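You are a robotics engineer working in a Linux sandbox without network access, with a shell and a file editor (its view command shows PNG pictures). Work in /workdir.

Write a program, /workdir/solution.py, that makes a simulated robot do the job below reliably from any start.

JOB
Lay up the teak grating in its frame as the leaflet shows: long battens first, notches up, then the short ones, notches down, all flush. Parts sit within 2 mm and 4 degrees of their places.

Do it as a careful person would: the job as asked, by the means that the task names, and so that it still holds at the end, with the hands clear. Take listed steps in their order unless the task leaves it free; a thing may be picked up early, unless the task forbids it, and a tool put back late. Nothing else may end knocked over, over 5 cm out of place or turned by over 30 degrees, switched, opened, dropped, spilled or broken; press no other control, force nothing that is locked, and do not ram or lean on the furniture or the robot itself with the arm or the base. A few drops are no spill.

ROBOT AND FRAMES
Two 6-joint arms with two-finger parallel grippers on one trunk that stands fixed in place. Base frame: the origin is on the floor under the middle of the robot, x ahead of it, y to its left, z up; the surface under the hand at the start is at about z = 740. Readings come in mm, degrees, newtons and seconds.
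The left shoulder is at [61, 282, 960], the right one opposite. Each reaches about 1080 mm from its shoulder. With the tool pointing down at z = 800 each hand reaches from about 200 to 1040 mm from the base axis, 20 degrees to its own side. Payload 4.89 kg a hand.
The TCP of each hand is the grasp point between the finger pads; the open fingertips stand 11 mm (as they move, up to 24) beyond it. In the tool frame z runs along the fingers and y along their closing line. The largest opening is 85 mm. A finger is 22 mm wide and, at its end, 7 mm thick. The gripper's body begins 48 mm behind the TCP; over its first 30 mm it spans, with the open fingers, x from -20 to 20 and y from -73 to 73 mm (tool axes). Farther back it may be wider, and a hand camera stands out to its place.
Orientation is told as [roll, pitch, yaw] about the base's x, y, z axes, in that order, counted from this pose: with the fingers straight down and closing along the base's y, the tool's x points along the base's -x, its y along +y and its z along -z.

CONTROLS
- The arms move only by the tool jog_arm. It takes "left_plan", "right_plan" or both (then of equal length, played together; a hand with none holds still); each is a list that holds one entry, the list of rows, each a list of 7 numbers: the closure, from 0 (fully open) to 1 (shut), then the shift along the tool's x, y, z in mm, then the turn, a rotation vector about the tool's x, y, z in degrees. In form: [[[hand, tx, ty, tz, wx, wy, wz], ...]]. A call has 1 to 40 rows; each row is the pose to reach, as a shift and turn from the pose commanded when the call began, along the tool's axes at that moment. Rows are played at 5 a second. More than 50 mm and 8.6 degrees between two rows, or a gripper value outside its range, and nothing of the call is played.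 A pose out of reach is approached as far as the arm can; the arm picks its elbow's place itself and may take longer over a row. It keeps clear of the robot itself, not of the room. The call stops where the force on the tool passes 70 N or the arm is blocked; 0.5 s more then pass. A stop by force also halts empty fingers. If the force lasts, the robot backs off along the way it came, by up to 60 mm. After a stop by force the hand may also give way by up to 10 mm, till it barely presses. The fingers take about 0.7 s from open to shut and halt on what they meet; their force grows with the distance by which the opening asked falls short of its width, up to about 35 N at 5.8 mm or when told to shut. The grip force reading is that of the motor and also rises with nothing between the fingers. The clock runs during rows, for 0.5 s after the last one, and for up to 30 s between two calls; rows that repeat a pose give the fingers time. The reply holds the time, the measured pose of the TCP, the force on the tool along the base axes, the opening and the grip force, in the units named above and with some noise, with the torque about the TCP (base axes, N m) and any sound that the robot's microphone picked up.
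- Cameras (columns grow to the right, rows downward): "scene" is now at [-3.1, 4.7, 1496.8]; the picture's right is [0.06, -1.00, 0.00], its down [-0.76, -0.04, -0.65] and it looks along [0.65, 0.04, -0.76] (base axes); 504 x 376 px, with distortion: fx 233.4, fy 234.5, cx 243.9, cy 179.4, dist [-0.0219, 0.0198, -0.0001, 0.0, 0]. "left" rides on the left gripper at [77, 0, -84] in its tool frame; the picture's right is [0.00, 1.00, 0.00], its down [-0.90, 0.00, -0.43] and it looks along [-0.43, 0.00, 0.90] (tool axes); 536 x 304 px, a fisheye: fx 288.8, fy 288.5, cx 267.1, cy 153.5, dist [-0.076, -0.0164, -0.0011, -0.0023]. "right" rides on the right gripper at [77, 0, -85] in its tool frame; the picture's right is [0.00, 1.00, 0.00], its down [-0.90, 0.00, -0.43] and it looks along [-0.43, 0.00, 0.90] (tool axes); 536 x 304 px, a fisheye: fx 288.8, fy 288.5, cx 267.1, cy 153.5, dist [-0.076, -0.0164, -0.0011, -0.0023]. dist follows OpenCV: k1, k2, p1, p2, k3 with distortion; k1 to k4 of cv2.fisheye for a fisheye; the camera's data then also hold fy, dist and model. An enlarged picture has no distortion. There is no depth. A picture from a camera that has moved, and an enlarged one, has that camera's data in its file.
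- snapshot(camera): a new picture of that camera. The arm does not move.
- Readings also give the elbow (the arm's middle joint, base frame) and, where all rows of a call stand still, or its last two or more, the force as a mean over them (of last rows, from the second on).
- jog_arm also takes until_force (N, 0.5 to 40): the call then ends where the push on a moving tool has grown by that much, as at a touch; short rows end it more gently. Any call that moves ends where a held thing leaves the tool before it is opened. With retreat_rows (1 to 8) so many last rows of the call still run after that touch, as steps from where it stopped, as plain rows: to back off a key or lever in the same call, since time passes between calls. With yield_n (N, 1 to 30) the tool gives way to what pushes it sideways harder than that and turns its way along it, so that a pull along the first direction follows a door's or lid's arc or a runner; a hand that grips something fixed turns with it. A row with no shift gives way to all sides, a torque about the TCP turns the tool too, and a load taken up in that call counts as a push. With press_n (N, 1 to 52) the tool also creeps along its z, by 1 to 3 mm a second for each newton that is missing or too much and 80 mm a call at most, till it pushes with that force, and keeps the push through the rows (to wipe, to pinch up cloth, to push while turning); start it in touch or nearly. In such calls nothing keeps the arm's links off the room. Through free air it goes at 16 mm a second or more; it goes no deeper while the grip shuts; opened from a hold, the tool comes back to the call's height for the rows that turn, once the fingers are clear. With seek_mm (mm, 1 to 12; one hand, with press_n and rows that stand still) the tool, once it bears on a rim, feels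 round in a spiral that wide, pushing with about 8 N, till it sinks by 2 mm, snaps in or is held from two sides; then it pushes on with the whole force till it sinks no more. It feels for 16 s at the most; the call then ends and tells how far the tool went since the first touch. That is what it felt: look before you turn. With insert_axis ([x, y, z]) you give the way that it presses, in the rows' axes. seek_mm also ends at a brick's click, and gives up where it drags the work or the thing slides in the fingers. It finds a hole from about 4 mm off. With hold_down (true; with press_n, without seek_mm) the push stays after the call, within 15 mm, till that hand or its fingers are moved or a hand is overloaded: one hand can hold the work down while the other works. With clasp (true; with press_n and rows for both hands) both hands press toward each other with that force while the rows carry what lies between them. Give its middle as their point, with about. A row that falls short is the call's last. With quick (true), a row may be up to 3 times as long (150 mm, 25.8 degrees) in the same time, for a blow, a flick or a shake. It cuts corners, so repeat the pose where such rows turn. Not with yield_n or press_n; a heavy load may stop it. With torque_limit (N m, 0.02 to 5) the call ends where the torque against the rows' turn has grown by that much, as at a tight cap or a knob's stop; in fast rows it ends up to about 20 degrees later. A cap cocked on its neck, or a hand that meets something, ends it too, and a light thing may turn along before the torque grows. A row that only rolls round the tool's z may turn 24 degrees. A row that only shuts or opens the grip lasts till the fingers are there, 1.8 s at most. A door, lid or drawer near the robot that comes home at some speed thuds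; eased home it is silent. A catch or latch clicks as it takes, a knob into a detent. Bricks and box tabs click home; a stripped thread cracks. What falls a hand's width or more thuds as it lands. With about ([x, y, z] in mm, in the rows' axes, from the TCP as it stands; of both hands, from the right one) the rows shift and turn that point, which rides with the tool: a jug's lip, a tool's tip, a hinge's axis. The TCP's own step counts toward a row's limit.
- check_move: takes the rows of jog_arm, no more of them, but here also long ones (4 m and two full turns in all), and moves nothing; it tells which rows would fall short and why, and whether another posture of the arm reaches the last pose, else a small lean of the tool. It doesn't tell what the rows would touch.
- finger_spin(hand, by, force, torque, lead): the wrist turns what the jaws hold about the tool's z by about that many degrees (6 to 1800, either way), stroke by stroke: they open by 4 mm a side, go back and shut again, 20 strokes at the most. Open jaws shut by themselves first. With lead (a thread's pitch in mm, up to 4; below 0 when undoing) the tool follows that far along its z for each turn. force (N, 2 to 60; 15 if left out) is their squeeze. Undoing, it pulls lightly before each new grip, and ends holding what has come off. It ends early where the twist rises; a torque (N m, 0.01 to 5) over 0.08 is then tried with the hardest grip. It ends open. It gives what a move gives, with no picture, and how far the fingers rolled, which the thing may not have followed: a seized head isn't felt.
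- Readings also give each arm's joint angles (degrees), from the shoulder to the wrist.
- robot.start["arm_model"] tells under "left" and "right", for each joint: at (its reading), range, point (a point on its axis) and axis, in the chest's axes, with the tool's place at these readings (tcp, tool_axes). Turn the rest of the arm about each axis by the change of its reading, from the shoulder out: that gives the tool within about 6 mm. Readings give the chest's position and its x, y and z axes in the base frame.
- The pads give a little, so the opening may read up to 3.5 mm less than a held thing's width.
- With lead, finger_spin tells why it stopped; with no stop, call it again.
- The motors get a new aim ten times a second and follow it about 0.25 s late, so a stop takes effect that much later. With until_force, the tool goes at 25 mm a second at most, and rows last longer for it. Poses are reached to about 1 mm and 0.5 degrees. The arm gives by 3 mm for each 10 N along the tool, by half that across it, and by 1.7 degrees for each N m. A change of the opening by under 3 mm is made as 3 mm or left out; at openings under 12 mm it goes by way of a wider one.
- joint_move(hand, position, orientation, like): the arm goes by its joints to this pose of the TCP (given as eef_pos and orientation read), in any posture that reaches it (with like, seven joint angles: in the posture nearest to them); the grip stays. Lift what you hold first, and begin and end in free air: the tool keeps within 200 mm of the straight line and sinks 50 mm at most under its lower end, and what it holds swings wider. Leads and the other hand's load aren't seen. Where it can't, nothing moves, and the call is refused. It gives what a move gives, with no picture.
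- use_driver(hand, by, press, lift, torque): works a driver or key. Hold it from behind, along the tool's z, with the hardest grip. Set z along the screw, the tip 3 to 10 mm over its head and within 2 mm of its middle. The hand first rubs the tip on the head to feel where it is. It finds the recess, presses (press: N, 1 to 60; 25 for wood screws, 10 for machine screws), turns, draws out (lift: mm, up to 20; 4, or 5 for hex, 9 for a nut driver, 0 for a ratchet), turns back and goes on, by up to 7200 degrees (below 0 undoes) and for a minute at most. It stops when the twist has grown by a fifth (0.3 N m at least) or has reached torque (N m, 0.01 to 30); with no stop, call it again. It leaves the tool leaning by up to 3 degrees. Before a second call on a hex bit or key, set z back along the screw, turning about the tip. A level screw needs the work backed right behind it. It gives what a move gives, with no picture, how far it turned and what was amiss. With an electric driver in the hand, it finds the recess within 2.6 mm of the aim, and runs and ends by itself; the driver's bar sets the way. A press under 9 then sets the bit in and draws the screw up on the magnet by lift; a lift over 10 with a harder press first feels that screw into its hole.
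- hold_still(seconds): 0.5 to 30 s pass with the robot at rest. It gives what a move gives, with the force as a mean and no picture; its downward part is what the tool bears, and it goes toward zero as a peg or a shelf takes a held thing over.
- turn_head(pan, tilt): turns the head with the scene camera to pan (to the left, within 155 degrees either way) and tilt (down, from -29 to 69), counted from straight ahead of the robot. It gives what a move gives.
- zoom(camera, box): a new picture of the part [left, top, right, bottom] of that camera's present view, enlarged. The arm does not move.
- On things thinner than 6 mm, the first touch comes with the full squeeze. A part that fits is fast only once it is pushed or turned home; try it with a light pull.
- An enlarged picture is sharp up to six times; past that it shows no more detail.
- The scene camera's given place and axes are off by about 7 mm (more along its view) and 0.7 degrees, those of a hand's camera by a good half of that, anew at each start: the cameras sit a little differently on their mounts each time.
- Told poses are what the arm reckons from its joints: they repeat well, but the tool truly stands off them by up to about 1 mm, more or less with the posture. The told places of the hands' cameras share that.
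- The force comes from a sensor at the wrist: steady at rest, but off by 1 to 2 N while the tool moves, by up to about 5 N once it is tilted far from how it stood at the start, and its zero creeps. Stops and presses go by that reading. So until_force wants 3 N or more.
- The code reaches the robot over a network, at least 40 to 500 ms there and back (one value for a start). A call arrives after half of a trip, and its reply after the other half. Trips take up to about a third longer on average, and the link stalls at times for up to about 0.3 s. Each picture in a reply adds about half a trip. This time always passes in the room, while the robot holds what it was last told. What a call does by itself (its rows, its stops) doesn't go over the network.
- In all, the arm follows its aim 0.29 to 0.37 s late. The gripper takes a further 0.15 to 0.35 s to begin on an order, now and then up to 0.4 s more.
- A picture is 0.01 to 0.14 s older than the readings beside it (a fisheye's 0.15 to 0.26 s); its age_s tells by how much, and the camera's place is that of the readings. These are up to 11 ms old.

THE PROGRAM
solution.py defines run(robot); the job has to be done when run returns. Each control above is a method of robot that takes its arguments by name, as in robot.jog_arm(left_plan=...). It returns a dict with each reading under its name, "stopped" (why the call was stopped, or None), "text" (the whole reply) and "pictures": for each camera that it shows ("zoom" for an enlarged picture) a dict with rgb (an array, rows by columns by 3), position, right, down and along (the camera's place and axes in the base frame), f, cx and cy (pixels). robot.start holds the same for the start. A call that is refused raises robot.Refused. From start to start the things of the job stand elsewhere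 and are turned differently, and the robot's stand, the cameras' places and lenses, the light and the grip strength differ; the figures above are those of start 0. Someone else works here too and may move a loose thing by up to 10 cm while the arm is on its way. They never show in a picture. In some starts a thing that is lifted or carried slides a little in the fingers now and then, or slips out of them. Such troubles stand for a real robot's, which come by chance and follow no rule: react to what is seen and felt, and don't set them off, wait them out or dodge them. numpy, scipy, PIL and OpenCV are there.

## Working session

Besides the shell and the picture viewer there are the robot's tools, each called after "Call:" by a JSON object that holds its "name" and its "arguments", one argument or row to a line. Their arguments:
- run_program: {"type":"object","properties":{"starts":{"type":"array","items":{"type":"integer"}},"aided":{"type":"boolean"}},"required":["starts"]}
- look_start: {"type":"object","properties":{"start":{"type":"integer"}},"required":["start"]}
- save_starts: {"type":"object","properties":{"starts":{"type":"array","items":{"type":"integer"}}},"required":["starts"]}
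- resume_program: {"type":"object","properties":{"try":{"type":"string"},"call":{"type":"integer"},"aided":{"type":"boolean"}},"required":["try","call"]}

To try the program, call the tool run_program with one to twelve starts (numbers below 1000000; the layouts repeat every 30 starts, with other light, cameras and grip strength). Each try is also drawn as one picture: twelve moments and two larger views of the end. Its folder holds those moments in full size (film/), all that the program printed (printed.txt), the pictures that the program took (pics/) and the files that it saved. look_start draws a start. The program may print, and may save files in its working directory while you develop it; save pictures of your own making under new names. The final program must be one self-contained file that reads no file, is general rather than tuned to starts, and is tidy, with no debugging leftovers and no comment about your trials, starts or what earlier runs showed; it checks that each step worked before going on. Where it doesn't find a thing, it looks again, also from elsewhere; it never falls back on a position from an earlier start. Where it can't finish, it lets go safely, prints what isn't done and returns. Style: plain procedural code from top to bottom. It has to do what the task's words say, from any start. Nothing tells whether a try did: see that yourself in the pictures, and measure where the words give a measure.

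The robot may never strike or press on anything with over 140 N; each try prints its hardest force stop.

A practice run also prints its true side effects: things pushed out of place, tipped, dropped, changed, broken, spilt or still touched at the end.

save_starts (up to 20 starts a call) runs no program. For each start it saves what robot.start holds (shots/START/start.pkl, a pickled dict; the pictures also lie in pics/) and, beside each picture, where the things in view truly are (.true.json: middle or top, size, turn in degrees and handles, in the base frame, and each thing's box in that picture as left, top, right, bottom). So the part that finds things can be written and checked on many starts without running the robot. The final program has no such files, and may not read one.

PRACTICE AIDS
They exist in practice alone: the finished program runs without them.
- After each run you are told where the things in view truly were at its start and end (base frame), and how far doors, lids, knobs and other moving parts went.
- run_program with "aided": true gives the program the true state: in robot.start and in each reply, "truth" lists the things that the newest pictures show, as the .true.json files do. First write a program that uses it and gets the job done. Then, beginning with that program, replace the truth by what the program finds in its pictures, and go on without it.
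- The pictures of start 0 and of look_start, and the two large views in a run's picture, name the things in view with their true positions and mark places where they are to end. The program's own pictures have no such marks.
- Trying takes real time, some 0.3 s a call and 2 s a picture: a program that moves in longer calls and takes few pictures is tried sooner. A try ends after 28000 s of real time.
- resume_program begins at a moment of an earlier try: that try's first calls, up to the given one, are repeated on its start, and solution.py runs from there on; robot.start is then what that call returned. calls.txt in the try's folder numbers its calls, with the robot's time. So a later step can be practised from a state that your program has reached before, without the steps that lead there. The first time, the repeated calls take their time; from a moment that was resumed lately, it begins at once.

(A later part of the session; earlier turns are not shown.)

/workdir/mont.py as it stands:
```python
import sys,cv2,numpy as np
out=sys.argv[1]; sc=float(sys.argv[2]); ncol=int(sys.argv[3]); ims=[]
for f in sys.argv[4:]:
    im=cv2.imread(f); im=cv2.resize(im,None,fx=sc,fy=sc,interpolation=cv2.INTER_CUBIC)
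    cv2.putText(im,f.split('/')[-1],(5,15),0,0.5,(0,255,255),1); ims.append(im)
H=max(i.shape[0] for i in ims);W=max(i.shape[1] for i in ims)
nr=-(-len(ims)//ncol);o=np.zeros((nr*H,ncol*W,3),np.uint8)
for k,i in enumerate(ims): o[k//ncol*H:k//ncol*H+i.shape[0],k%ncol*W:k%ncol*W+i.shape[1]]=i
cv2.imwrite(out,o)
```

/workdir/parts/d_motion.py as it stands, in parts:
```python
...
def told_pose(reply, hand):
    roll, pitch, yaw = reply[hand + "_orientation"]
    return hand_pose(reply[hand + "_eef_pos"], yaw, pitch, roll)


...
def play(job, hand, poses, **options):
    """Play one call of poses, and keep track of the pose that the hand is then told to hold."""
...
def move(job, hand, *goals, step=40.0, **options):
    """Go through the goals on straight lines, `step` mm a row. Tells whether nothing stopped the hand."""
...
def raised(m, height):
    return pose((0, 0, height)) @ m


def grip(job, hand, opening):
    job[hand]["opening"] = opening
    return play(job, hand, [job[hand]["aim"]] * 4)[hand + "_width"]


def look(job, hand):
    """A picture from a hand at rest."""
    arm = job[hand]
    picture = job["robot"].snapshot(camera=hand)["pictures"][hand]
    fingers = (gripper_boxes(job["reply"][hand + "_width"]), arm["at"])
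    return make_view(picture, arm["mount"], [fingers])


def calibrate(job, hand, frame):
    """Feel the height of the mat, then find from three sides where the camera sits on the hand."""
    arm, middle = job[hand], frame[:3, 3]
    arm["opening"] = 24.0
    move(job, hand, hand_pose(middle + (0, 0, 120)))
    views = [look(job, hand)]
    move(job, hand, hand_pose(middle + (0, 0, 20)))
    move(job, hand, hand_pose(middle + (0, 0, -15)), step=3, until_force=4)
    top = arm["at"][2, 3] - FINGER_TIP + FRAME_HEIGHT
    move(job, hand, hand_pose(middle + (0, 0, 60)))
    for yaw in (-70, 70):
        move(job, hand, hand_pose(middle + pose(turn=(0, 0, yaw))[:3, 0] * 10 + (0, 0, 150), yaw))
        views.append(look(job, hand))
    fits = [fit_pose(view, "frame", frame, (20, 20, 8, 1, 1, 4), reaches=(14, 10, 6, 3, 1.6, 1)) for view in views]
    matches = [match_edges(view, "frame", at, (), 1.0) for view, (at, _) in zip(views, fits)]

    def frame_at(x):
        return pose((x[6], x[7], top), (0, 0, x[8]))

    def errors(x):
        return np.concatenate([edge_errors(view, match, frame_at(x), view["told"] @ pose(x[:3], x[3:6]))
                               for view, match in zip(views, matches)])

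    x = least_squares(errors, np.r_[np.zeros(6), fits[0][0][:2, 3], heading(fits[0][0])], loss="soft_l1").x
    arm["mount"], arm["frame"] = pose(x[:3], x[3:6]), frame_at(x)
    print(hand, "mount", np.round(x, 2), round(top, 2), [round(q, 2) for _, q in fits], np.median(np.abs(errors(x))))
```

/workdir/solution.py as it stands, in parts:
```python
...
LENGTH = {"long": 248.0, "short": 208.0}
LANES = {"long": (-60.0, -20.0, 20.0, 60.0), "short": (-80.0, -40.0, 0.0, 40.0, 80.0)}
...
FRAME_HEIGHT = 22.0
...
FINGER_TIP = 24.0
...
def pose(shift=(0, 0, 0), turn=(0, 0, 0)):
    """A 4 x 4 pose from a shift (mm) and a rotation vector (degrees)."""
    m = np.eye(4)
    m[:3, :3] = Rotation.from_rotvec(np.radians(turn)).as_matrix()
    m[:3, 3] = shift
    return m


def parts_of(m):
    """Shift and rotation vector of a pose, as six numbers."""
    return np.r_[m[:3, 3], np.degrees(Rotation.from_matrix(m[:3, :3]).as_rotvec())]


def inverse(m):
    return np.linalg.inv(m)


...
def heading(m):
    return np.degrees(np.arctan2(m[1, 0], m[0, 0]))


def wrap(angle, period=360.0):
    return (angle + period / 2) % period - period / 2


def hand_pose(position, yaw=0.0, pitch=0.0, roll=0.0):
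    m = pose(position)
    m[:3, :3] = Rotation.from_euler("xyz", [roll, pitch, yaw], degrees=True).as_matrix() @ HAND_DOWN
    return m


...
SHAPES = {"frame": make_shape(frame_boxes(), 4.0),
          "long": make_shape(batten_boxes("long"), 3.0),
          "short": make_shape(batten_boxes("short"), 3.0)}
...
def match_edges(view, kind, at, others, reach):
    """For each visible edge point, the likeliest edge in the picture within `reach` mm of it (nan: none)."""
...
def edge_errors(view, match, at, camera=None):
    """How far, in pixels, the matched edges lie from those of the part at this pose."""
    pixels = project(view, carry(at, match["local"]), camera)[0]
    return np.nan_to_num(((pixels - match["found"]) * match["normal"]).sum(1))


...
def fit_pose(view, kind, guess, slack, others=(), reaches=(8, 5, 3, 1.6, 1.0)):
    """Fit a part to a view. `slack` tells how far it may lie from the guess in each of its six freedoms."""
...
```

```bash
cd /workdir; grep -v -E "down:|grip:|over:|open:" runs/006_start0/printed.txt | sed -E 's/t=[0-9.]+ \[[^]]*\] \[[^]]*\]//' | awk '/^  err/{printf "%s",$0;next}{printf "\n%s",$0}' | cut -c1-170 | head -90; cd runs/006_start0/pics; ls *.png | tr '\n' ' '
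```

```text
left mount [ -0.88   0.95  -0.65   0.12   0.75  -0.73 655.06  98.65 -89.36] 765.0 [np.float64(0.89), np.float64(0.89), np.float64(0.89)] 0.1791427468310466
long 0 seen [500.27 424.7  747.98   0.     0.   -99.95] 0.92 [499.0, 426.0, 748.0] -101.0
  in hand [-0.12 -0.22 -0.19  0.08 -0.43  0.22] 0.93 frame [-0.52  0.52  0.26  0.17 -0.05  0.03] 0.92  err [-0.21  0.36 17.81  0.21  0.12  0.15]
  press:  F [-0.7, 1.1, 2.0] T [-0.31, -0.1, 0.0] w 16.0 35.0   err [ 0.05  0.04 12.53  0.21 -0.38  0.05]
  wig0:  F [-0.1, -0.4, 1.7] T [-0.29, -0.04, 0.02] w 16.0 34.7   err [ 0.09  0.58  7.02 -0.19 -0.18  0.05]
  wig1:  F [-0.7, -1.3, 3.0] T [0.18, 0.0, -0.07] w 16.0 35.0   err [-0.52 -0.91  0.98 -0.08  0.92 -0.25]
  wig2:  F [-1.7, 0.4, 4.7] T [0.18, -0.02, -0.01] w 16.0 34.7   err [ 0.68  0.31 -0.09  0.01  0.12 -0.15]
  push:  F [-2.8, 0.9, 10.1] T [0.18, -0.03, -0.01] w 16.0 34.7   err [ 0.41  0.25 -1.19  0.11  0.02 -0.15]
  after: frame [-0.2   0.79  0.13 -0.01 -0.05  0.29] 0.9 batten [-0.57  0.19  0.42  0.06  0.39 -0.06] 0.98
long 1 seen [624.37 399.5  747.99   0.01   0.   -99.73] 0.8 [624.0, 402.0, 748.0] -100.0
  in hand [-0.81 -0.04 -0.4   0.08  0.1   0.29] 0.93 frame [-0.35  1.48  0.22  0.14 -0.08  0.34] 0.92  err [ 0.41  0.11 17.52  0.04  0.08  0.1 ]
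  press:  F [-0.6, 0.1, 1.5] T [-0.21, -0.04, -0.02] w 16.0 34.9   err [ 0.17  0.2  12.24  0.04 -0.42  0.  ]
  wig0:  F [-0.1, -0.3, 1.0] T [-0.2, -0.02, -0.01] w 16.0 35.0   err [ 0.34  0.68  6.04  0.04 -0.32  0.1 ]
  wig1:  F [0.1, -1.2, 4.3] T [0.28, -0.04, -0.12] w 16.0 34.9   err [ 0.09 -0.74  0.39  0.04  1.18 -0.1 ]
  wig2:  F [-1.0, -1.4, 3.6] T [0.24, -0.16, -0.15] w 16.0 34.9   err [-0.25 -0.37 -0.27 -0.06 -0.12 -0.1 ]
  push:  F [-1.5, 0.9, 9.7] T [0.2, -0.03, -0.13] w 16.0 35.0   err [-0.36 -0.33 -1.67  0.04 -0.12 -0.1 ]
  after: frame [-0.65 -0.13  0.    0.02 -0.04  0.13] 0.9 batten [-0.63  0.08  0.42 -0.04  0.5   0.07] 0.91
long 2 seen [736.96 450.93 748.01   0.01   0.01 -84.47] 0.8 [736.0, 454.0, 748.0] -85.0
  in hand [-0.47 -0.24 -0.01  0.04  0.22  0.35] 0.91 frame [-0.29  1.63  0.03 -0.11 -0.13  0.47] 0.92  err [ 0.49  0.19 17.71  0.15  0.04  0.14]
  press:  F [-1.3, 1.2, 2.0] T [-0.34, -0.06, -0.02] w 16.0 35.1   err [ 0.64  0.2  11.53  0.15 -0.46  0.14]
  wig0:  F [-0.5, 0.0, 0.0] T [-0.01, -0.09, 0.01] w 16.0 35.1   err [ 0.01 -0.42  0.49  0.05  0.45 -0.36]
  push:  F [-2.6, -2.0, 11.9] T [0.15, 0.11, -0.01] w 16.0 34.2   err [ 0.18 -0.32 -1.91  0.05  0.55 -0.36]
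  after: frame [-0.21  0.39  0.12  0.05 -0.12 -0.07] 0.9 batten [-1.09 -0.18  0.56  0.01  0.45 -0.01] 0.96
long 3 seen [787.86 417.89 748.01   0.01   0.01 -92.44] 0.82 [787.0, 421.0, 748.0] 87.0
  in hand [-0.99 -0.21  0.11  0.07  1.02  0.18] 0.88 frame [ 0.09  2.14 -0.5   0.01 -0.18  0.41] 0.9  err [-0.13 -0.81 17.63 -0.05  0.1  -0.57]
  press:  F [-0.7, 0.0, 1.0] T [-0.21, -0.01, -0.09] w 16.0 35.5   err [ 0.13 -0.7   8.04 -0.05 -0.2  -0.17]
  wig0:  F [-1.2, 1.0, 2.9] T [-0.25, 0.01, -0.25] w 16.0 34.8   err [ 0.63 -0.01  1.74 -0.05 -0.2  -0.17]
  wig1:  F [-1.7, -2.3, 4.6] T [-0.07, 0.03, -0.26] w 16.0 34.8   err [ 0.13  0.1   1.43  0.25  0.1  -0.16]
  wig2:  F [-2.3, 0.8, 5.0] T [-0.12, -0.01, -0.29] w 16.0 34.4   err [ 0.03  0.1   1.33  0.25  0.1  -0.16]
  push:  F [-3.9, 1.3, 11.5] T [-0.11, 0.05, -0.26] w 16.0 34.7   err [ 0.03  0.1   1.33  0.25  0.1  -0.16]
  after: frame [-0.14  0.49  0.23 -0.15 -0.01 -0.  ] 0.87 batten [-0.83 -0.17  1.16 -0.05  0.58 -0.07] 0.89
right mount [  6.52  -0.53   0.5    0.33  -1.15   1.91 655.92 100.3  -91.37] 765.0 [np.float64(0.64), np.float64(0.77), np.float64(0.77)] 0.20538799929425733
short 0 seen [657.34 -98.39 748.07  -0.     0.    -7.65] 0.99 [657.0, -97.0, 748.0] -6.0
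  in hand [-1.07  0.07  0.43  0.04 -0.11 -0.62] 0.55 frame [ 0.88 -2.28  0.12  0.01 -0.01  0.02] 0.82  err [-0.22  0.21 17.76  0.05  0.    0.13]
  press:  F [-1.2, -0.9, 4.1] T [-0.09, -0.17, 0.02] w 16.0 34.6   err [ 0.07  0.07 15.3  -0.04 -0.5   0.13]
  wig0:  F [-1.4, -0.2, 2.4] T [-0.04, -0.26, -0.05] w 16.0 35.3   err [ 0.25 -0.49 10.13 -0.05 -0.4   0.03]
  wig1:  F [-1.3, 0.2, 4.1] T [-0.09, -0.18, 0.06] w 16.0 33.9   err [-0.23  0.07  5.55 -0.15  0.3   0.03]
  wig2:  F [-0.6, 0.1, 3.0] T [0.03, -0.06, 0.08] w 16.0 34.8   err [-0.13  0.28  5.25 -0.05  0.3   0.13]
  wig3:  F [-1.1, -0.8, 8.3] T [-0.04, 0.04, 0.27] w 16.0 35.2   err [-0.2   0.34  4.52 -0.05  0.2   0.23]
  wig4:  F [1.4, 1.9, 4.1] T [-0.07, 0.2, 0.3] w 16.0 34.5   err [-0.03  1.05  1.82  0.04  0.5   0.33]
  wig5:  F [-1.7, 1.8, 7.6] T [-0.07, -0.17, 0.26] w 16.0 34.7   err [ 0.36  1.1  -1.24  0.15  0.01  0.33]
  push:  F [-2.5, 0.4, 12.7] T [-0.08, 0.21, 0.34] w 16.0 34.9   err [ 0.4   1.14 -1.28  0.25 -0.09  0.33]
  after: frame [ 0.22  0.12 -0.6  -0.02 -0.   -0.02] 0.85 batten [-0.   -0.11  0.46  0.   -0.7  -0.2 ] 0.71
short 1 seen [ 721.89 -162.66  748.07   -0.      0.01    5.51] 0.97 [721.0, -161.0, 748.0] 7.0
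  in hand [-1.14  0.12  0.48 -0.04 -0.12 -0.7 ] 0.61 frame [ 0.96 -1.29 -0.16  0.03  0.02 -0.04] 0.86  err [-0.38  0.21 18.46 -0.16  0.    0.11]
  press:  F [-1.4, -0.2, 2.4] T [-0.06, -0.31, 0.01] w 16.0 35.3   err [ 0.11  0.25 13.5  -0.15 -0.5   0.01]
  wig0:  F [-0.7, 0.5, 3.0] T [-0.06, -0.21, 0.0] w 16.0 34.8   err [ 0.05 -0.06  9.93  0.34  0.21  0.01]
  wig1:  F [-0.5, -0.6, 4.6] T [-0.08, -0.19, 0.07] w 16.0 35.3   err [-0.31  0.3   7.7  -0.26 -0.2   0.01]
  wig2:  F [0.0, -0.6, 5.2] T [-0.03, -0.06, 0.06] w 16.0 35.1   err [-0.25  0.24  7.53 -0.16 -0.1   0.01]
  wig3:  F [-0.5, -1.1, 8.8] T [-0.08, 0.02, 0.15] w 16.0 34.6   err [-0.29  0.64  7.26 -0.26  0.    0.21]
  wig4:  F [0.7, 2.5, 5.9] T [-0.05, 0.14, 0.27] w 16.0 34.7   err [-0.13  1.13  3.36  0.13  0.61  0.41]
  wig5:  F [0.6, 3.9, 7.9] T [0.04, 0.23, 0.38] w 16.0 34.7   err [-0.05  0.96  1.13  0.15 -0.39  0.31]
  push:  F [-1.1, 2.9, 14.0] T [0.0, 0.13, 0.34] w 16.0 35.4   err [-0.02  0.96  1.2   0.15 -0.49  0.31]
  after: frame [ 0.26  0.54 -0.01 -0.04  0.06 -0.04] 0.8 batten [-0.45 -0.11 -0.28 -0.    0.1  -0.13] 0.7
short 2 seen [ 678.33 -217.69  748.08   -0.      0.     -1.19] 0.99 [678.0, -216.0, 748.0] 0.0
  in hand [-0.84  0.27  0.42 -0.01  0.09 -0.61] 0.6 frame [ 1.6  -0.03 -0.43  0.04  0.15 -0.09] 0.84  err [ 0.21  0.34 17.15 -0.16  0.13 -0.24]
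  press:  F [-1.3, -0.5, 4.0] T [-0.05, -0.24, 0.01] w 16.0 35.0   err [ 0.5   0.11 15.79 -0.25 -0.37 -0.24]
  wig0:  F [-0.6, 0.3, 1.6] T [0.01, -0.26, -0.03] w 16.0 34.6   err [ 0.23  0.1  11.06 -0.15 -0.17  0.16]
  wig1:  F [-0.9, -0.4, 3.1] T [-0.06, -0.27, 0.03] w 16.0 34.9   err [-0.05  0.7   8.93  0.25 -0.26 -0.04]
  wig2:  F [0.0, 2.3, 3.2] T [-0.02, -0.12, 0.06] w 16.0 34.9   err [-0.13  0.76  8.49  0.14 -0.06 -0.04]
  wig3:  F [-1.8, 1.7, 8.5] T [-0.01, -0.25, 0.0] w 16.0 35.5   err [-0.13  0.93  8.29  0.14 -0.06  0.06]
  wig4:  F [-2.2, 1.2, 9.1] T [-0.02, -0.25, 0.08] w 16.0 34.7   err [-0.07  0.83  8.02  0.14  0.04  0.06]
  wig5:  F [-1.1, 1.6, 8.4] T [0.01, -0.08, 0.09] w 16.0 35.5   err [-0.07  0.94  7.92  0.24  0.04  0.16]
  push:  F [-1.7, 1.1, 10.9] T [0.0, 0.07, 0.15] w 16.0 35.2   err [-0.07  0.94  7.82  0.24  0.04  0.16]
  after: frame [ 0.07  0.3   0.87 -0.19 -0.02 -0.03] 0.81 batten [ 0.  0.  0. -0.  0.  0.] 0.53
short 3 seen [ 642.86 -304.22  748.07   -0.      0.     32.77] 1.0 [642.0, -303.0, 748.0] -146.0
  in hand [ 0.48  0.36  0.53 -0.    0.17 -0.63] 0.53 frame [ 1.11  1.32 -0.84  0.04  0.08 -0.14] 0.87  err [-0.22 -0.48 18.99 -0.18  0.11 -0.02]
  press:  F [-1.5, -0.7, 6.1] T [0.02, 0.06, -0.02] w 16.0 34.7   err [-0.18 -0.62 18.96 -0.28  0.   -0.02]
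  wig0:  F [2.5, 0.7, 3.5] T [-0.04, 0.09, -0.01] w 16.0 35.0   err [ 1.02 -0.14 18.48  0.12 -0.29 -0.02]
  wig1:  F [1.5, 0.6, 4.8] T [-0.05, -0.35, 0.0] w 16.0 35.1   err [ 1.26 -0.03 18.15  0.12 -0.39 -0.02]
  wig2:  F [2.3, 0.8, 3.0] T [0.0, -0.3, 0.03] w 16.0 34.9   err [ 0.72  0.51 17.29 -0.17 -0.59  0.08]
  wig3:  F [0.5, 0.2, 5.2] T [0.01, -0.26, 0.18] w 16.0 35.5   err [ 0.34  0.63  9.26 -0.17 -0.69  0.28]
  wig4:  F [1.3, 2.5, 8.9] T [-0.01, 0.14, 0.3] w 16.0 34.2   err [-0.1   0.8   1.46  0.31  1.01  0.28]
  wig5:  F [0.9, 1.4, 8.6] T [0.08, 0.09, 0.47] w 16.0 34.7   err [-0.15  0.81  2.11 -0.08 -0.19  0.08]
  push:  F [1.1, 4.1, 9.3] T [0.09, -0.19, 0.4] w 16.0 34.4   err [-0.21  0.7   2.28 -0.08 -0.29  0.08]
  after: frame [ 1.12 -1.77  0.59 -0.01  0.16 -0.29] 0.81 batten [ 0.  0.  0. -0.  0.  0.] 0.54
short 4 seen [ 660.79 -435.93  748.07   -0.      0.01  -13.5 ] 0.99 [661.0, -434.0, 748.0] 168.0
  in hand [-1.14  0.28 -0.06 -0.   -0.19 -0.46] 0.55 frame [ 1.13  0.86 -0.19 -0.08 -0.15 -0.48] 0.79  err [ 0.01 -0.47 18.28 -0.25 -0.08  0.1 ]
  press:  F [-1.8, -0.5, 4.3] T [-0.06, -0.29, 0.03] w 16.0 34.8   err [ 1.   -0.27 16.32 -0.35 -0.58  0.09]
  wig0:  F [0.4, -0.3, 3.4] T [0.0, -0.32, 0.1] w 16.0 35.2   err [ 0.7  -0.28 16.02 -0.25 -0.58  0.2 ]
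  wig1:  F [1.0, -1.0, 4.3] T [-0.03, -0.22, 0.12] w 16.0 35.2   err [ 0.85 -0.09 14.75 -0.05 -0.17  0.2 ]
  wig2:  F [1.5, -0.7, 1.9] T [0.11, -0.35, 0.24] w 16.0 34.6   err [ 0.47  0.58 10.82  0.05 -0.27  0.4 ]
  wig3:  F [1.8, -1.7, 8.4] T [0.09, -0.3, 0.4] w 16.4 34.8   err [-0.17  0.7  10.35  0.15 -0.17  0.1 ]
  wig4:  F [2.1, 1.0, 8.8] T [0.12, -0.13, 0.4] w 16.4 34.6   err [-0.54  0.63 10.11  0.25  0.03  0.1 ]
  wig5:  F [-1.0, 0.1, 9.8] T [0.13, -0.07, 0.41] w 16.4 34.6   err [-0.74  0.56 10.11  0.25  0.03 -0.  ]
  push:  F [-0.9, 0.0, 11.9] T [0.14, 0.04, 0.41] w 16.4 34.5   err [-0.74  0.62 10.01  0.25  0.03  0.1 ]
  after: frame [ 0.13 -0.18 -0.34 -0.04 -0.09  0.02] 0.77 batten [ 0. -0.  0.  0. -0.  0.] 0.31
000_left.png 000_right.png 000_scene.png 003_left.png 010_left.png 012_left.png 016_left.png 024_left.png 033_left.png 038_left.png 041_left.png 048_left.png 058_left.png 063_left.png 065_left.png 073_left.png 079_left.png 084_left.png 086_left.png 093_left.png 102_left.png 107_left.png 111_right.png 117_right.png 119_right.png 121_right.png 128_right.png 141_right.png 145_right.png 147_right.png 154_right.png 166_right.png 170_right.png 173_right.png 179_right.png 191_right.png 195_right.png 197_right.png 204_right.png 215_right.png 219_right.png 222_right.png 228_right.png 239_right.png 244_right.png 246_zoom.png 
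```

```bash
cd /workdir; P=runs/006_start0/pics; python3 mont.py view/a.png 1.6 2 $P/024_left.png $P/093_left.png $P/128_right.png $P/191_right.png $P/195_right.png $P/239_right.png $P/244_right.png $P/246_zoom.png; python3 -c "
import cv2,numpy as np
a=cv2.imread('view/a.png');H=a.shape[0]//4
cv2.imwrite('view/a.png',np.vstack([a[i*H:i*H+(487 if i<3 else H)] for i in range(4)]))"
```

```text
(no output)
```

View /workdir/view/a.png

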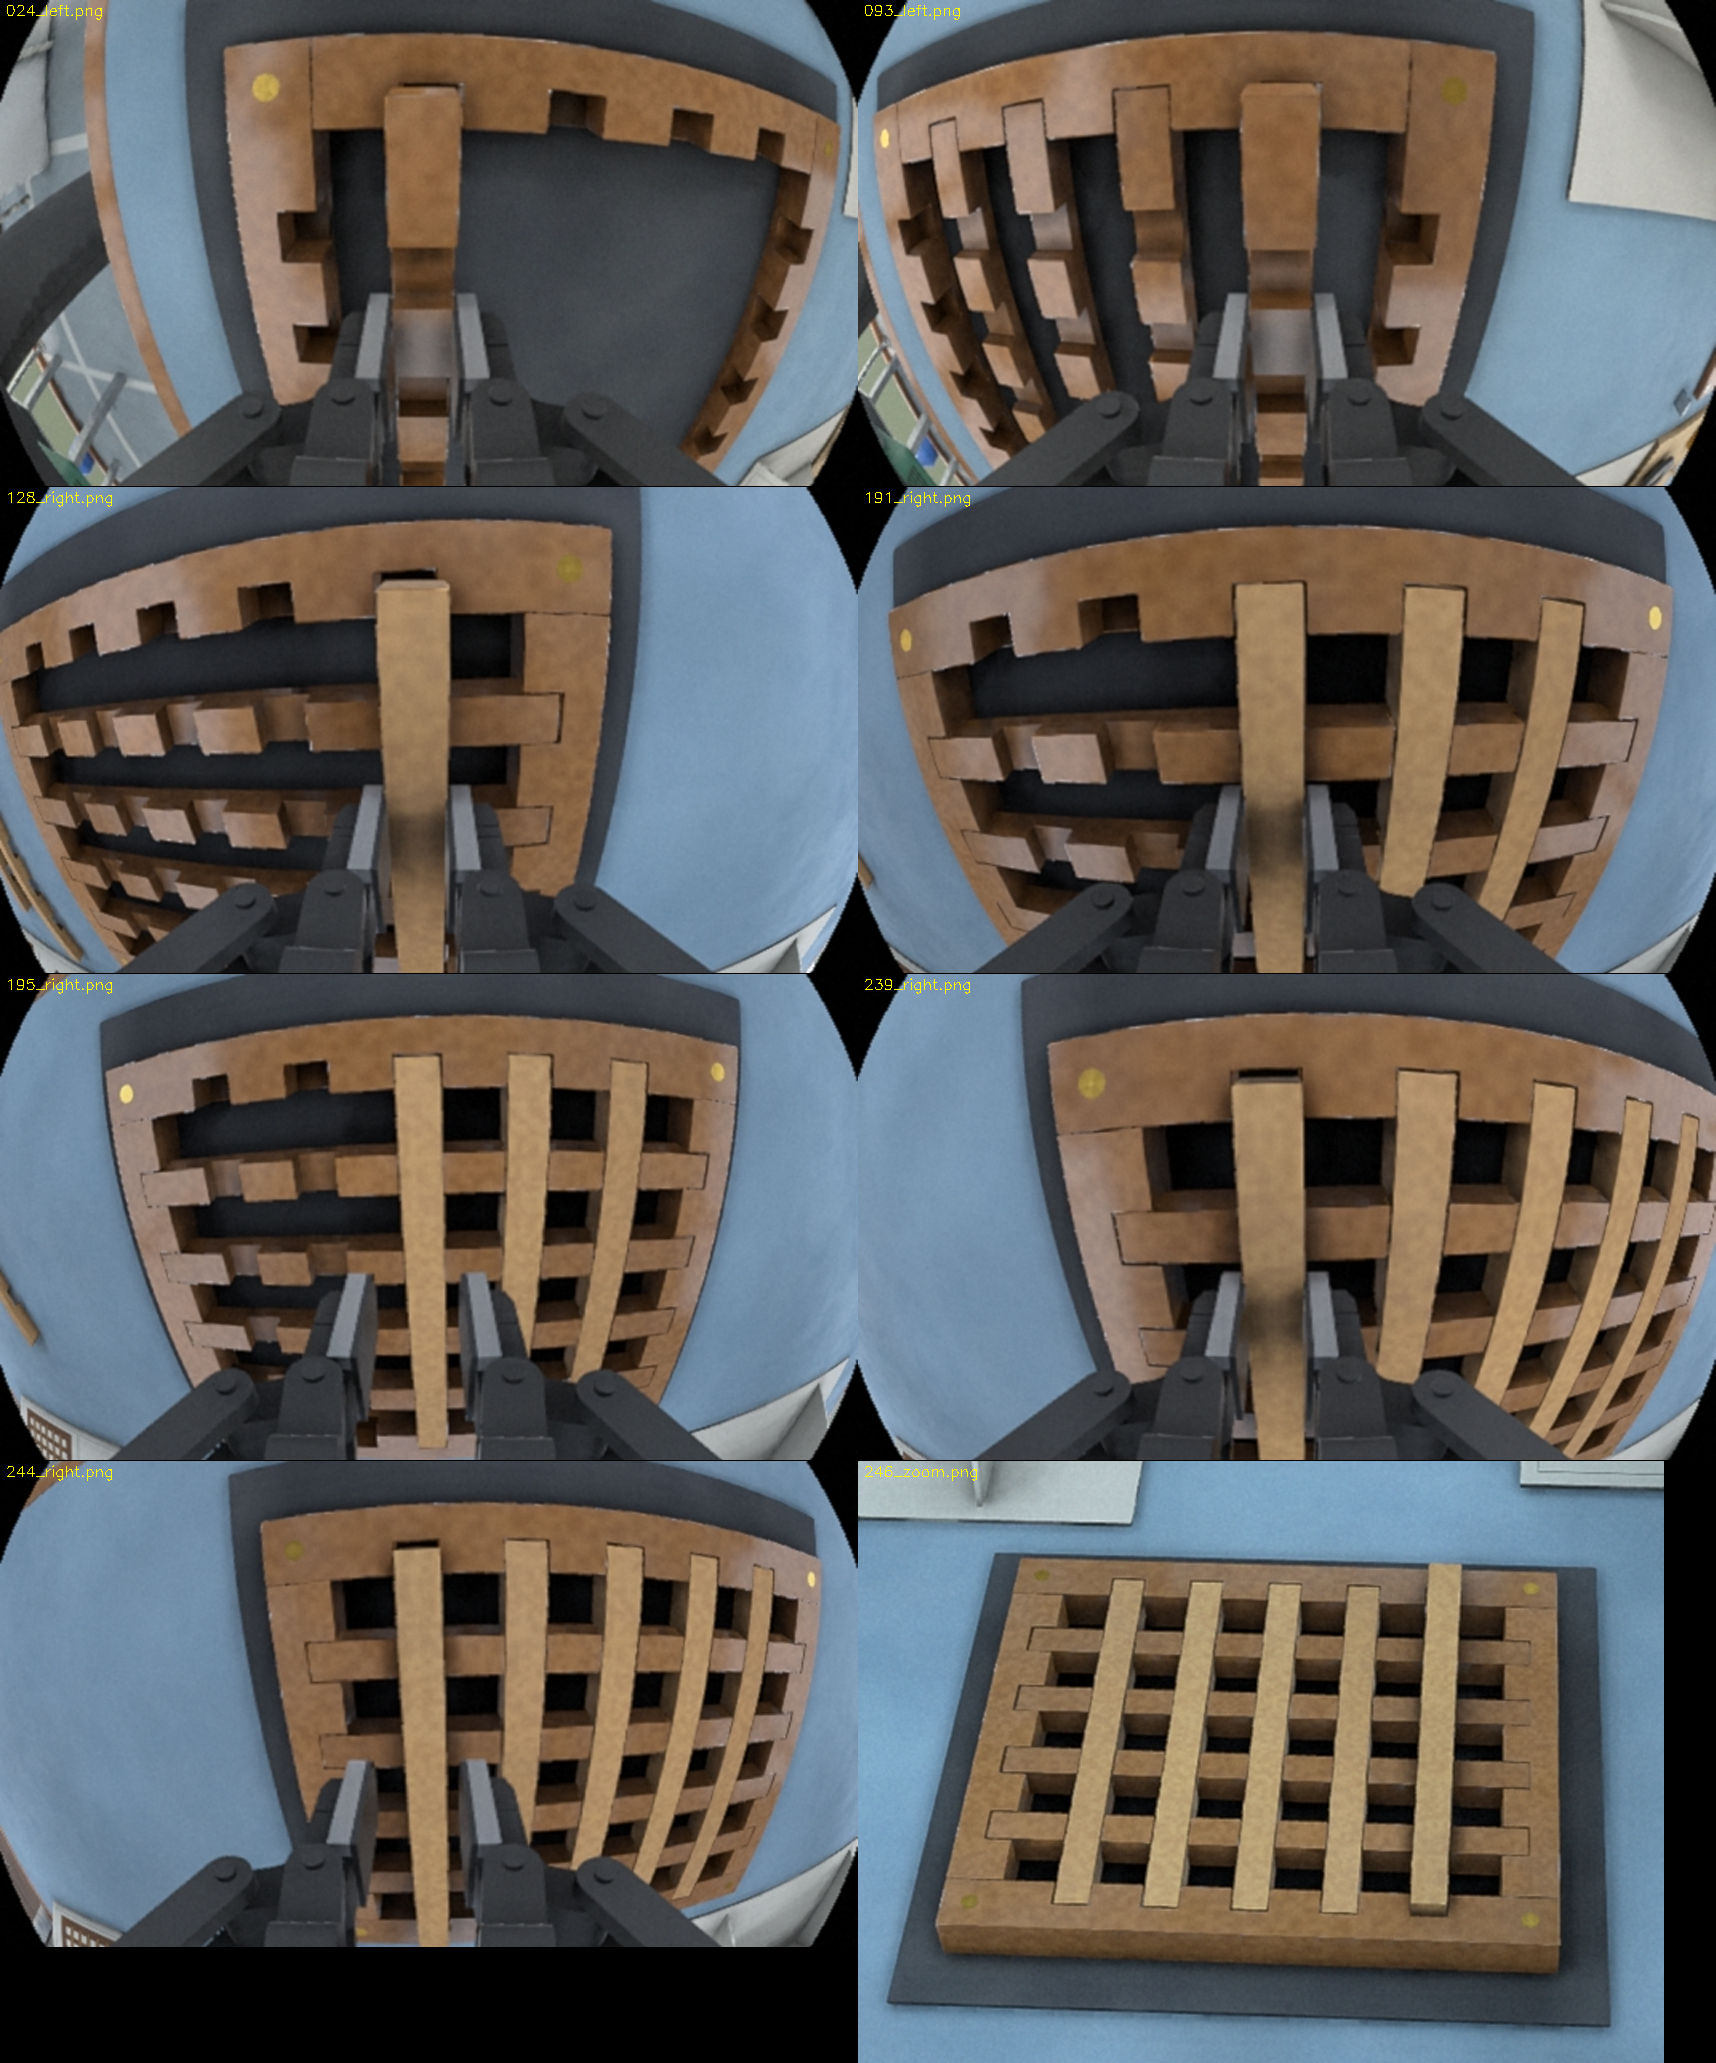

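```bash
cd /workdir; ls -l --time-style=full-iso solution.py runs/006_start0/printed.txt; python3 - <<'EOF'
s=open('parts/d_motion.py').read()
a=s.index('def calibrate')
s=s[:a]+'''def calibrate(job, hand, frame):
    """Feel the height of the mat, then find from four sides where the camera sits on the hand."""
    arm, middle = job[hand], frame[:3, 3]
    arm["opening"] = 24.0
    move(job, hand, hand_pose(middle + (0, 0, 120)), hand_pose(middle + (0, 0, 20)))
    move(job, hand, hand_pose(middle + (0, 0, -15)), step=3, until_force=4)
    top = arm["at"][2, 3] - FINGER_TIP + FRAME_HEIGHT
    move(job, hand, hand_pose(middle + (0, 0, 60)))
    views = []
    for x, y, yaw in ((0, 0, 75), (0, 100, 0), (0, -100, 0), (0, 0, -75)):
        move(job, hand, hand_pose(middle + (x, y, 140), yaw))
        views.append(look(job, hand))
    fits = [fit_pose(view, "frame", frame, (20, 20, 8, 1, 1, 4), reaches=(14, 10, 6, 3, 1.6, 1)) for view in views]
    matches = [match_edges(view, "frame", at, (), 1.0) for view, (at, _) in zip(views, fits)]

    def frame_at(x):
        return pose((x[6], x[7], top), (0, 0, x[8]))

    def errors(x):
        return np.concatenate([edge_errors(view, match, frame_at(x), view["told"] @ pose(x[:3], x[3:6]))
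                               for view, match in zip(views, matches)])

    x = least_squares(errors, np.r_[np.zeros(6), fits[0][0][:2, 3], heading(fits[0][0])], loss="soft_l1").x
    arm["mount"], arm["frame"] = pose(x[:3], x[3:6]), frame_at(x)
    print(hand, "mount", np.round(x, 2), round(top, 2), np.round([q for _, q in fits], 2), np.median(np.abs(errors(x))))

'''
open('parts/d_motion.py','w').write(s)
EOF
cat > exp2.py <<'EOF'
np.set_printoptions(precision=2,suppress=True,linewidth=200)
def show(job,hand,tag,goal,hold):
    r=job['reply'];R=goal[:3,:3].T
    print(f"  {tag:6s}",parts_of(inverse(goal)@job[hand]['at']@hold),'F',np.round(R@r[hand+'_wrist_force'],1),'T',R@r[hand+'_wrist_torque'],r[hand+'_width'],(r['stopped'] or '')[:60])
def place_of(kind,i):
    return pose((0,LANES[kind][i],-8)) if kind=='long' else pose((LANES[kind][i],0,-8),(0,0,90))
def facing(m,yaw):
    return m if abs(wrap(heading(m)-yaw))<=90 else m@pose(turn=(0,0,180))
def run(robot):
    rng=np.random.default_rng(1)
    job={'robot':robot,'reply':robot.start}
    for h in ('left','right'):
        job[h]={'aim':told_pose(robot.start,h),'at':told_pose(robot.start,h),'opening':85.0,'mount':np.eye(4)}
    T=robot.start['truth']
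    f=[t for t in T if 'frame' in t['name']][0]
    frame=pose((*f['centre'][:2],765),(0,0,f['yaw']))
    park={'left':hand_pose([500,450,1000]),'right':hand_pose([500,-400,1000])}
    move(job,'left',park['left'])
    calibrate(job,'right',frame); move(job,'right',park['right']); calibrate(job,'left',frame)
    placed=[]
    for hand,kind,off,depth in (('left','long',60,13),('right','short',40,13)):
        arm=job[hand]
        table=arm['frame'][2,3]-25
        for i,t in enumerate([t for t in T if t['name'].startswith(kind)]):
            want=-90 if kind=='long' else 0
            b=facing(pose((*t['centre'][:2],table+8),(0,0,t['yaw'])),want)
            hold=inverse(hand_pose((-off,0,8-depth+24)))
            arm['opening']=24.0
            up=arm['aim'].copy(); up[2,3]=max(up[2,3],840)
            move(job,hand,up,raised(b@inverse(hold),70),raised(b@inverse(hold),45))
            v=look(job,hand); b,q=fit_pose(v,kind,b,(5,5,.2,.1,.1,2)); print(kind,i,'seen',parts_of(b),round(q,2),t['centre'],t['yaw'])
            move(job,hand,raised(b@inverse(hold),25),b@inverse(hold),step=15)
            grip(job,hand,0)
            move(job,hand,raised(arm['aim'],45),step=15)
            goal=facing(arm['frame']@place_of(kind,i),want)
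            move(job,hand,raised(goal@inverse(hold),36))
            for rep in range(2):
                move(job,hand,raised(goal@inverse(hold),24),step=10)
                v=look(job,hand)
                laid=[(SHAPES[k]['boxes'],arm['frame']@m) for k,m in placed]
                b,q=fit_pose(v,kind,arm['at']@hold,(3,1,2,.5,2,1.5),laid+[(SHAPES['frame']['boxes'],arm['frame'])],reaches=(2,1.6,1))
                fr,q2=fit_pose(v,'frame',arm['frame'],(3,3,1,.3,.3,1),laid+[(SHAPES[kind]['boxes'],b)],reaches=(3,1.6,1))
                print(' in hand',parts_of(inverse(arm['at']@hold)@b),round(q,2),'frame',parts_of(inverse(arm['frame'])@fr),round(q2,2))
                arm['frame']=pose((*fr[:2,3],arm['frame'][2,3]),(0,0,heading(fr)))
                hold=inverse(arm['at'])@b; goal=facing(fr@place_of(kind,i),want)
                e=rng.uniform(-1,1,3)*[.5,.6,.25]*(rep==0); print(' extra',e)
                tgt=goal@pose((e[0],e[1],0),(0,0,e[2]))
                L=LENGTH[kind]
                def P(near,far,dx=0,dy=0,yaw=0):
                    return tgt@pose((dx,dy,(near+far)/2),(0,np.degrees((near-far)/L),yaw))@inverse(hold)
                play(job,hand,[P(25,19,-1)]*3); show(job,hand,'hover',goal,hold)
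                far=17
                for k in range(3):
                    n=16; amp=1.5+0.5*k
                    play(job,hand,[P(21,far-4*min(1,(j+1)/n+.25),-1,amp*np.sin(2*np.pi*(j+1)/n)) for j in range(n)]+[P(21,far-5.5,-1)]*2); far-=4
                    show(job,hand,f'far{k}',goal,hold)
                    if abs((goal[:3,:3].T@job['reply'][hand+'_wrist_torque'])[1])<0.12: break
                near=17
                for k in range(3):
                    n=12; r=0.8+0.4*k
                    play(job,hand,[P(near-3*min(1,(j+1)/n+.25),11.5,r*np.cos(2*np.pi*(j+1)/n),r*np.sin(2*np.pi*(j+1)/n)) for j in range(n)]+[P(near-4.5,11.5)]*2); near-=2
                    show(job,hand,f'near{k}',goal,hold)
                    if abs((goal[:3,:3].T@job['reply'][hand+'_wrist_torque'])[1])<0.12 and job['reply'][hand+'_wrist_force'][2]<2: break
                play(job,hand,[P(10,10)]*2); show(job,hand,'level',goal,hold)
                play(job,hand,[arm['aim']]*8,press_n=8); show(job,hand,'press',goal,hold)
                seat=P(0,0)
                for k in range(4):
                    hgt=arm['at'][2,3]-seat[2,3]
                    if hgt<0.8: break
                    base=seat.copy(); base[2,3]=arm['aim'][2,3]
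                    r=[0.8,1.2,1.6,1.2][k]
                    rows=[base@pose((r*np.sin(a),r*np.cos(a),0)) for a in np.linspace(0,2*np.pi,11)]+[base]
                    play(job,hand,rows,press_n=8 if k<2 else 14); show(job,hand,f'wig{k}',goal,hold)
                arm['aim']=arm['at']
            grip(job,hand,24)
            move(job,hand,raised(arm['aim'],60),step=15)
            placed.append((kind,place_of(kind,i)))
        move(job,hand,raised(arm['aim'],60),park[hand])
    robot.zoom(camera='scene',box=[185,145,275,210])
EOF
cat parts/[a-d]_*.py exp2.py > solution.py
```

```text
-rw-r--r-- 1 agent agent 17284 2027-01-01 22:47:36.265407968 +0000 runs/006_start0/printed.txt
-rw-r--r-- 1 agent agent 20202 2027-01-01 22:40:16.965462543 +0000 solution.py
```

Call:
{"name": "run_program", "arguments": {
  "starts": [0],
  "aided": true
}}

```text
start 0: the program ran to its end; ended at 551 s after 258 calls; force stops 0; side effects: none; picture: runs/007_start0/film.png
truly, at the start (base frame, mm): grating frame middle [655.0, 100.0, 754.0], turned -90.0 degrees; long batten middle [499.0, 426.0, 748.0], turned -101.0 degrees; long batten middle [624.0, 402.0, 748.0], turned -100.0 degrees; long batten middle [736.0, 454.0, 748.0], turned -85.0 degrees; long batten middle [787.0, 421.0, 748.0], turned 87.0 degrees; short batten middle [657.0, -97.0, 748.0], turned -6.0 degrees; short batten middle [721.0, -161.0, 748.0], turned 7.0 degrees; short batten middle [678.0, -216.0, 748.0], turned 0.0 degrees; short batten middle [642.0, -303.0, 748.0], turned -146.0 degrees; short batten middle [661.0, -434.0, 748.0], turned 168.0 degrees; leaflet middle [957.0, -231.0, 873.0], turned -90.0 degrees; leaflet middle [921.0, 400.0, 873.0], turned 90.0 degrees
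truly, at the end (base frame, mm): grating frame middle [653.0, 97.0, 754.0], turned -90.0 degrees; long batten middle [593.0, 96.0, 757.0], turned -90.0 degrees; long batten middle [633.0, 96.0, 757.0], turned -90.0 degrees; long batten middle [673.0, 97.0, 757.0], turned -90.0 degrees; long batten middle [713.0, 97.0, 757.0], turned 90.0 degrees; short batten middle [653.0, 176.0, 757.0], turned 0.0 degrees; short batten middle [653.0, 136.0, 757.0], turned 0.0 degrees; short batten middle [653.0, 96.0, 757.0], turned 0.0 degrees; short batten middle [653.0, 56.0, 757.0], turned -180.0 degrees; short batten middle [653.0, 16.0, 757.0], turned -180.0 degrees
hand [-1.16  0.35  0.49 -0.04  1.35  0.05] 0.86 frame [ 0.79 -1.12 -0.12  0.04  0.24 -0.2 ] 0.88
 extra [0. 0. 0.]
  hover  [-0.85  0.   22.6  -0.06  1.8  -0.07] F [-0.4 -0.3 -0.7] T [ 0.04 -0.04  0.  ] 16.0 
  far0   [-0.69 -0.06 16.53  0.14  2.5   0.23] F [-0.7  1.2  0.2] T [ 0.06 -0.1   0.19] 16.0 
  near0  [ 0.73  0.53 13.52  0.24  0.9   0.04] F [-0.5  0.8  4.6] T [ 0.07  0.18 -0.06] 16.0 
  near1  [ 0.17  0.47 13.87  0.05  0.1   0.04] F [-0.8  2.1  6.7] T [ 0.14  0.2  -0.01] 16.0 
  near2  [ 0.03  0.37 13.6   0.05 -1.1   0.05] F [-3.5 -0.  14.4] T [0.01 0.15 0.03] 16.0 
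  level  [ 0.05  0.46 12.98  0.15 -0.5   0.15] F [-4.8 -0.4 18.6] T [ 0.04 -0.12  0.02] 16.0 
  press  [ 0.05  0.46 12.98  0.15 -0.5   0.15] F [0.4 2.1 8.1] T [ 0.06 -0.18  0.04] 16.0 
  wig0   [ 0.02  0.36 12.91  0.15 -0.4   0.15] F [1.3 2.4 5.7] T [ 0.11 -0.05  0.03] 16.0 
  wig1   [ 0.09  0.36 12.84  0.15 -0.3   0.15] F [1.3 2.5 5.9] T [ 0.11 -0.09  0.02] 16.0 
  wig2   [ 0.13  0.37 12.5  -0.15 -0.1   0.14] F [-0.6  0.8 13.7] T [0.07 0.18 0.03] 16.0 
  wig3   [ 0.16  0.37 12.57 -0.15 -0.2   0.14] F [-0.4  1.  12.6] T [0.13 0.04 0.05] 16.0 
short 4 seen [ 662.11 -434.28  748.08   -0.      0.01  -11.98] 0.97 [661.0, -434.0, 748.0] 168.0
 in hand [-0.43  0.02 -0.01 -0.08 -0.13 -0.14] 0.81 frame [ 0.11  0.07 -0.35  0.06  0.24  0.08] 0.82
 extra [-0.35  0.38  0.09]
  hover  [-0.38 -0.31 21.54  0.08  1.73 -0.03] F [-0.4 -0.8 -0.3] T [ 0.1  -0.02  0.01] 16.0 
  far0   [-0.65 -0.3  15.47 -0.03  2.73  0.07] F [-0.  -0.6 -0.4] T [0.08 0.03 0.03] 16.0 
  near0  [ 0.16  0.28 11.54  0.18  0.13 -0.02] F [-0.  -0.6 -0.2] T [0.09 0.02 0.01] 16.0 
  level  [ 0.26 -0.03  9.34  0.18  0.13 -0.02] F [-0.1 -0.8  0. ] T [0.13 0.02 0.02] 16.0 
  press  [ 0.05  0.1   0.64  0.08  0.13 -0.02] F [-1.7 -1.7  6.4] T [ 0.04 -0.08  0.03] 16.0 
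 in hand [ 0.05  0.25 -0.    0.03  0.33 -0.15] 0.82 frame [ 0.04  0.02 -0.26  0.02  0.28 -0.11] 0.84
 extra [ 0. -0.  0.]
  hover  [-0.89  0.31 19.52  0.16  1.42 -0.07] F [ 0.  -0.7 -1.1] T [ 0.08  0.03 -0.  ] 16.0 
  far0   [-0.85  0.19 14.84 -0.05  2.42  0.03] F [-0.  -0.  -0.5] T [ 0.07 -0.01  0.06] 16.0 
  near0  [ 0.21  0.23 10.24 -0.34  0.52 -0.17] F [ 0.2 -0.7 -0.3] T [ 0.16  0.02 -0.  ] 16.0 
  level  [-0.02  0.63  8.88 -0.34  0.02  0.14] F [ 0.2 -0.1  0.2] T [ 0.13  0.03 -0.11] 16.0 
  press  [ 0.31  0.63  0.84 -0.24  0.22  0.14] F [ 0.6 -1.1  4.6] T [ 0.14  0.25 -0.07] 16.0 
  wig0   [-0.03  0.36  0.99  0.37 -0.28  0.04] F [1.5 1.3 8. ] T [ 0.11  0.2  -0.05] 16.0
```

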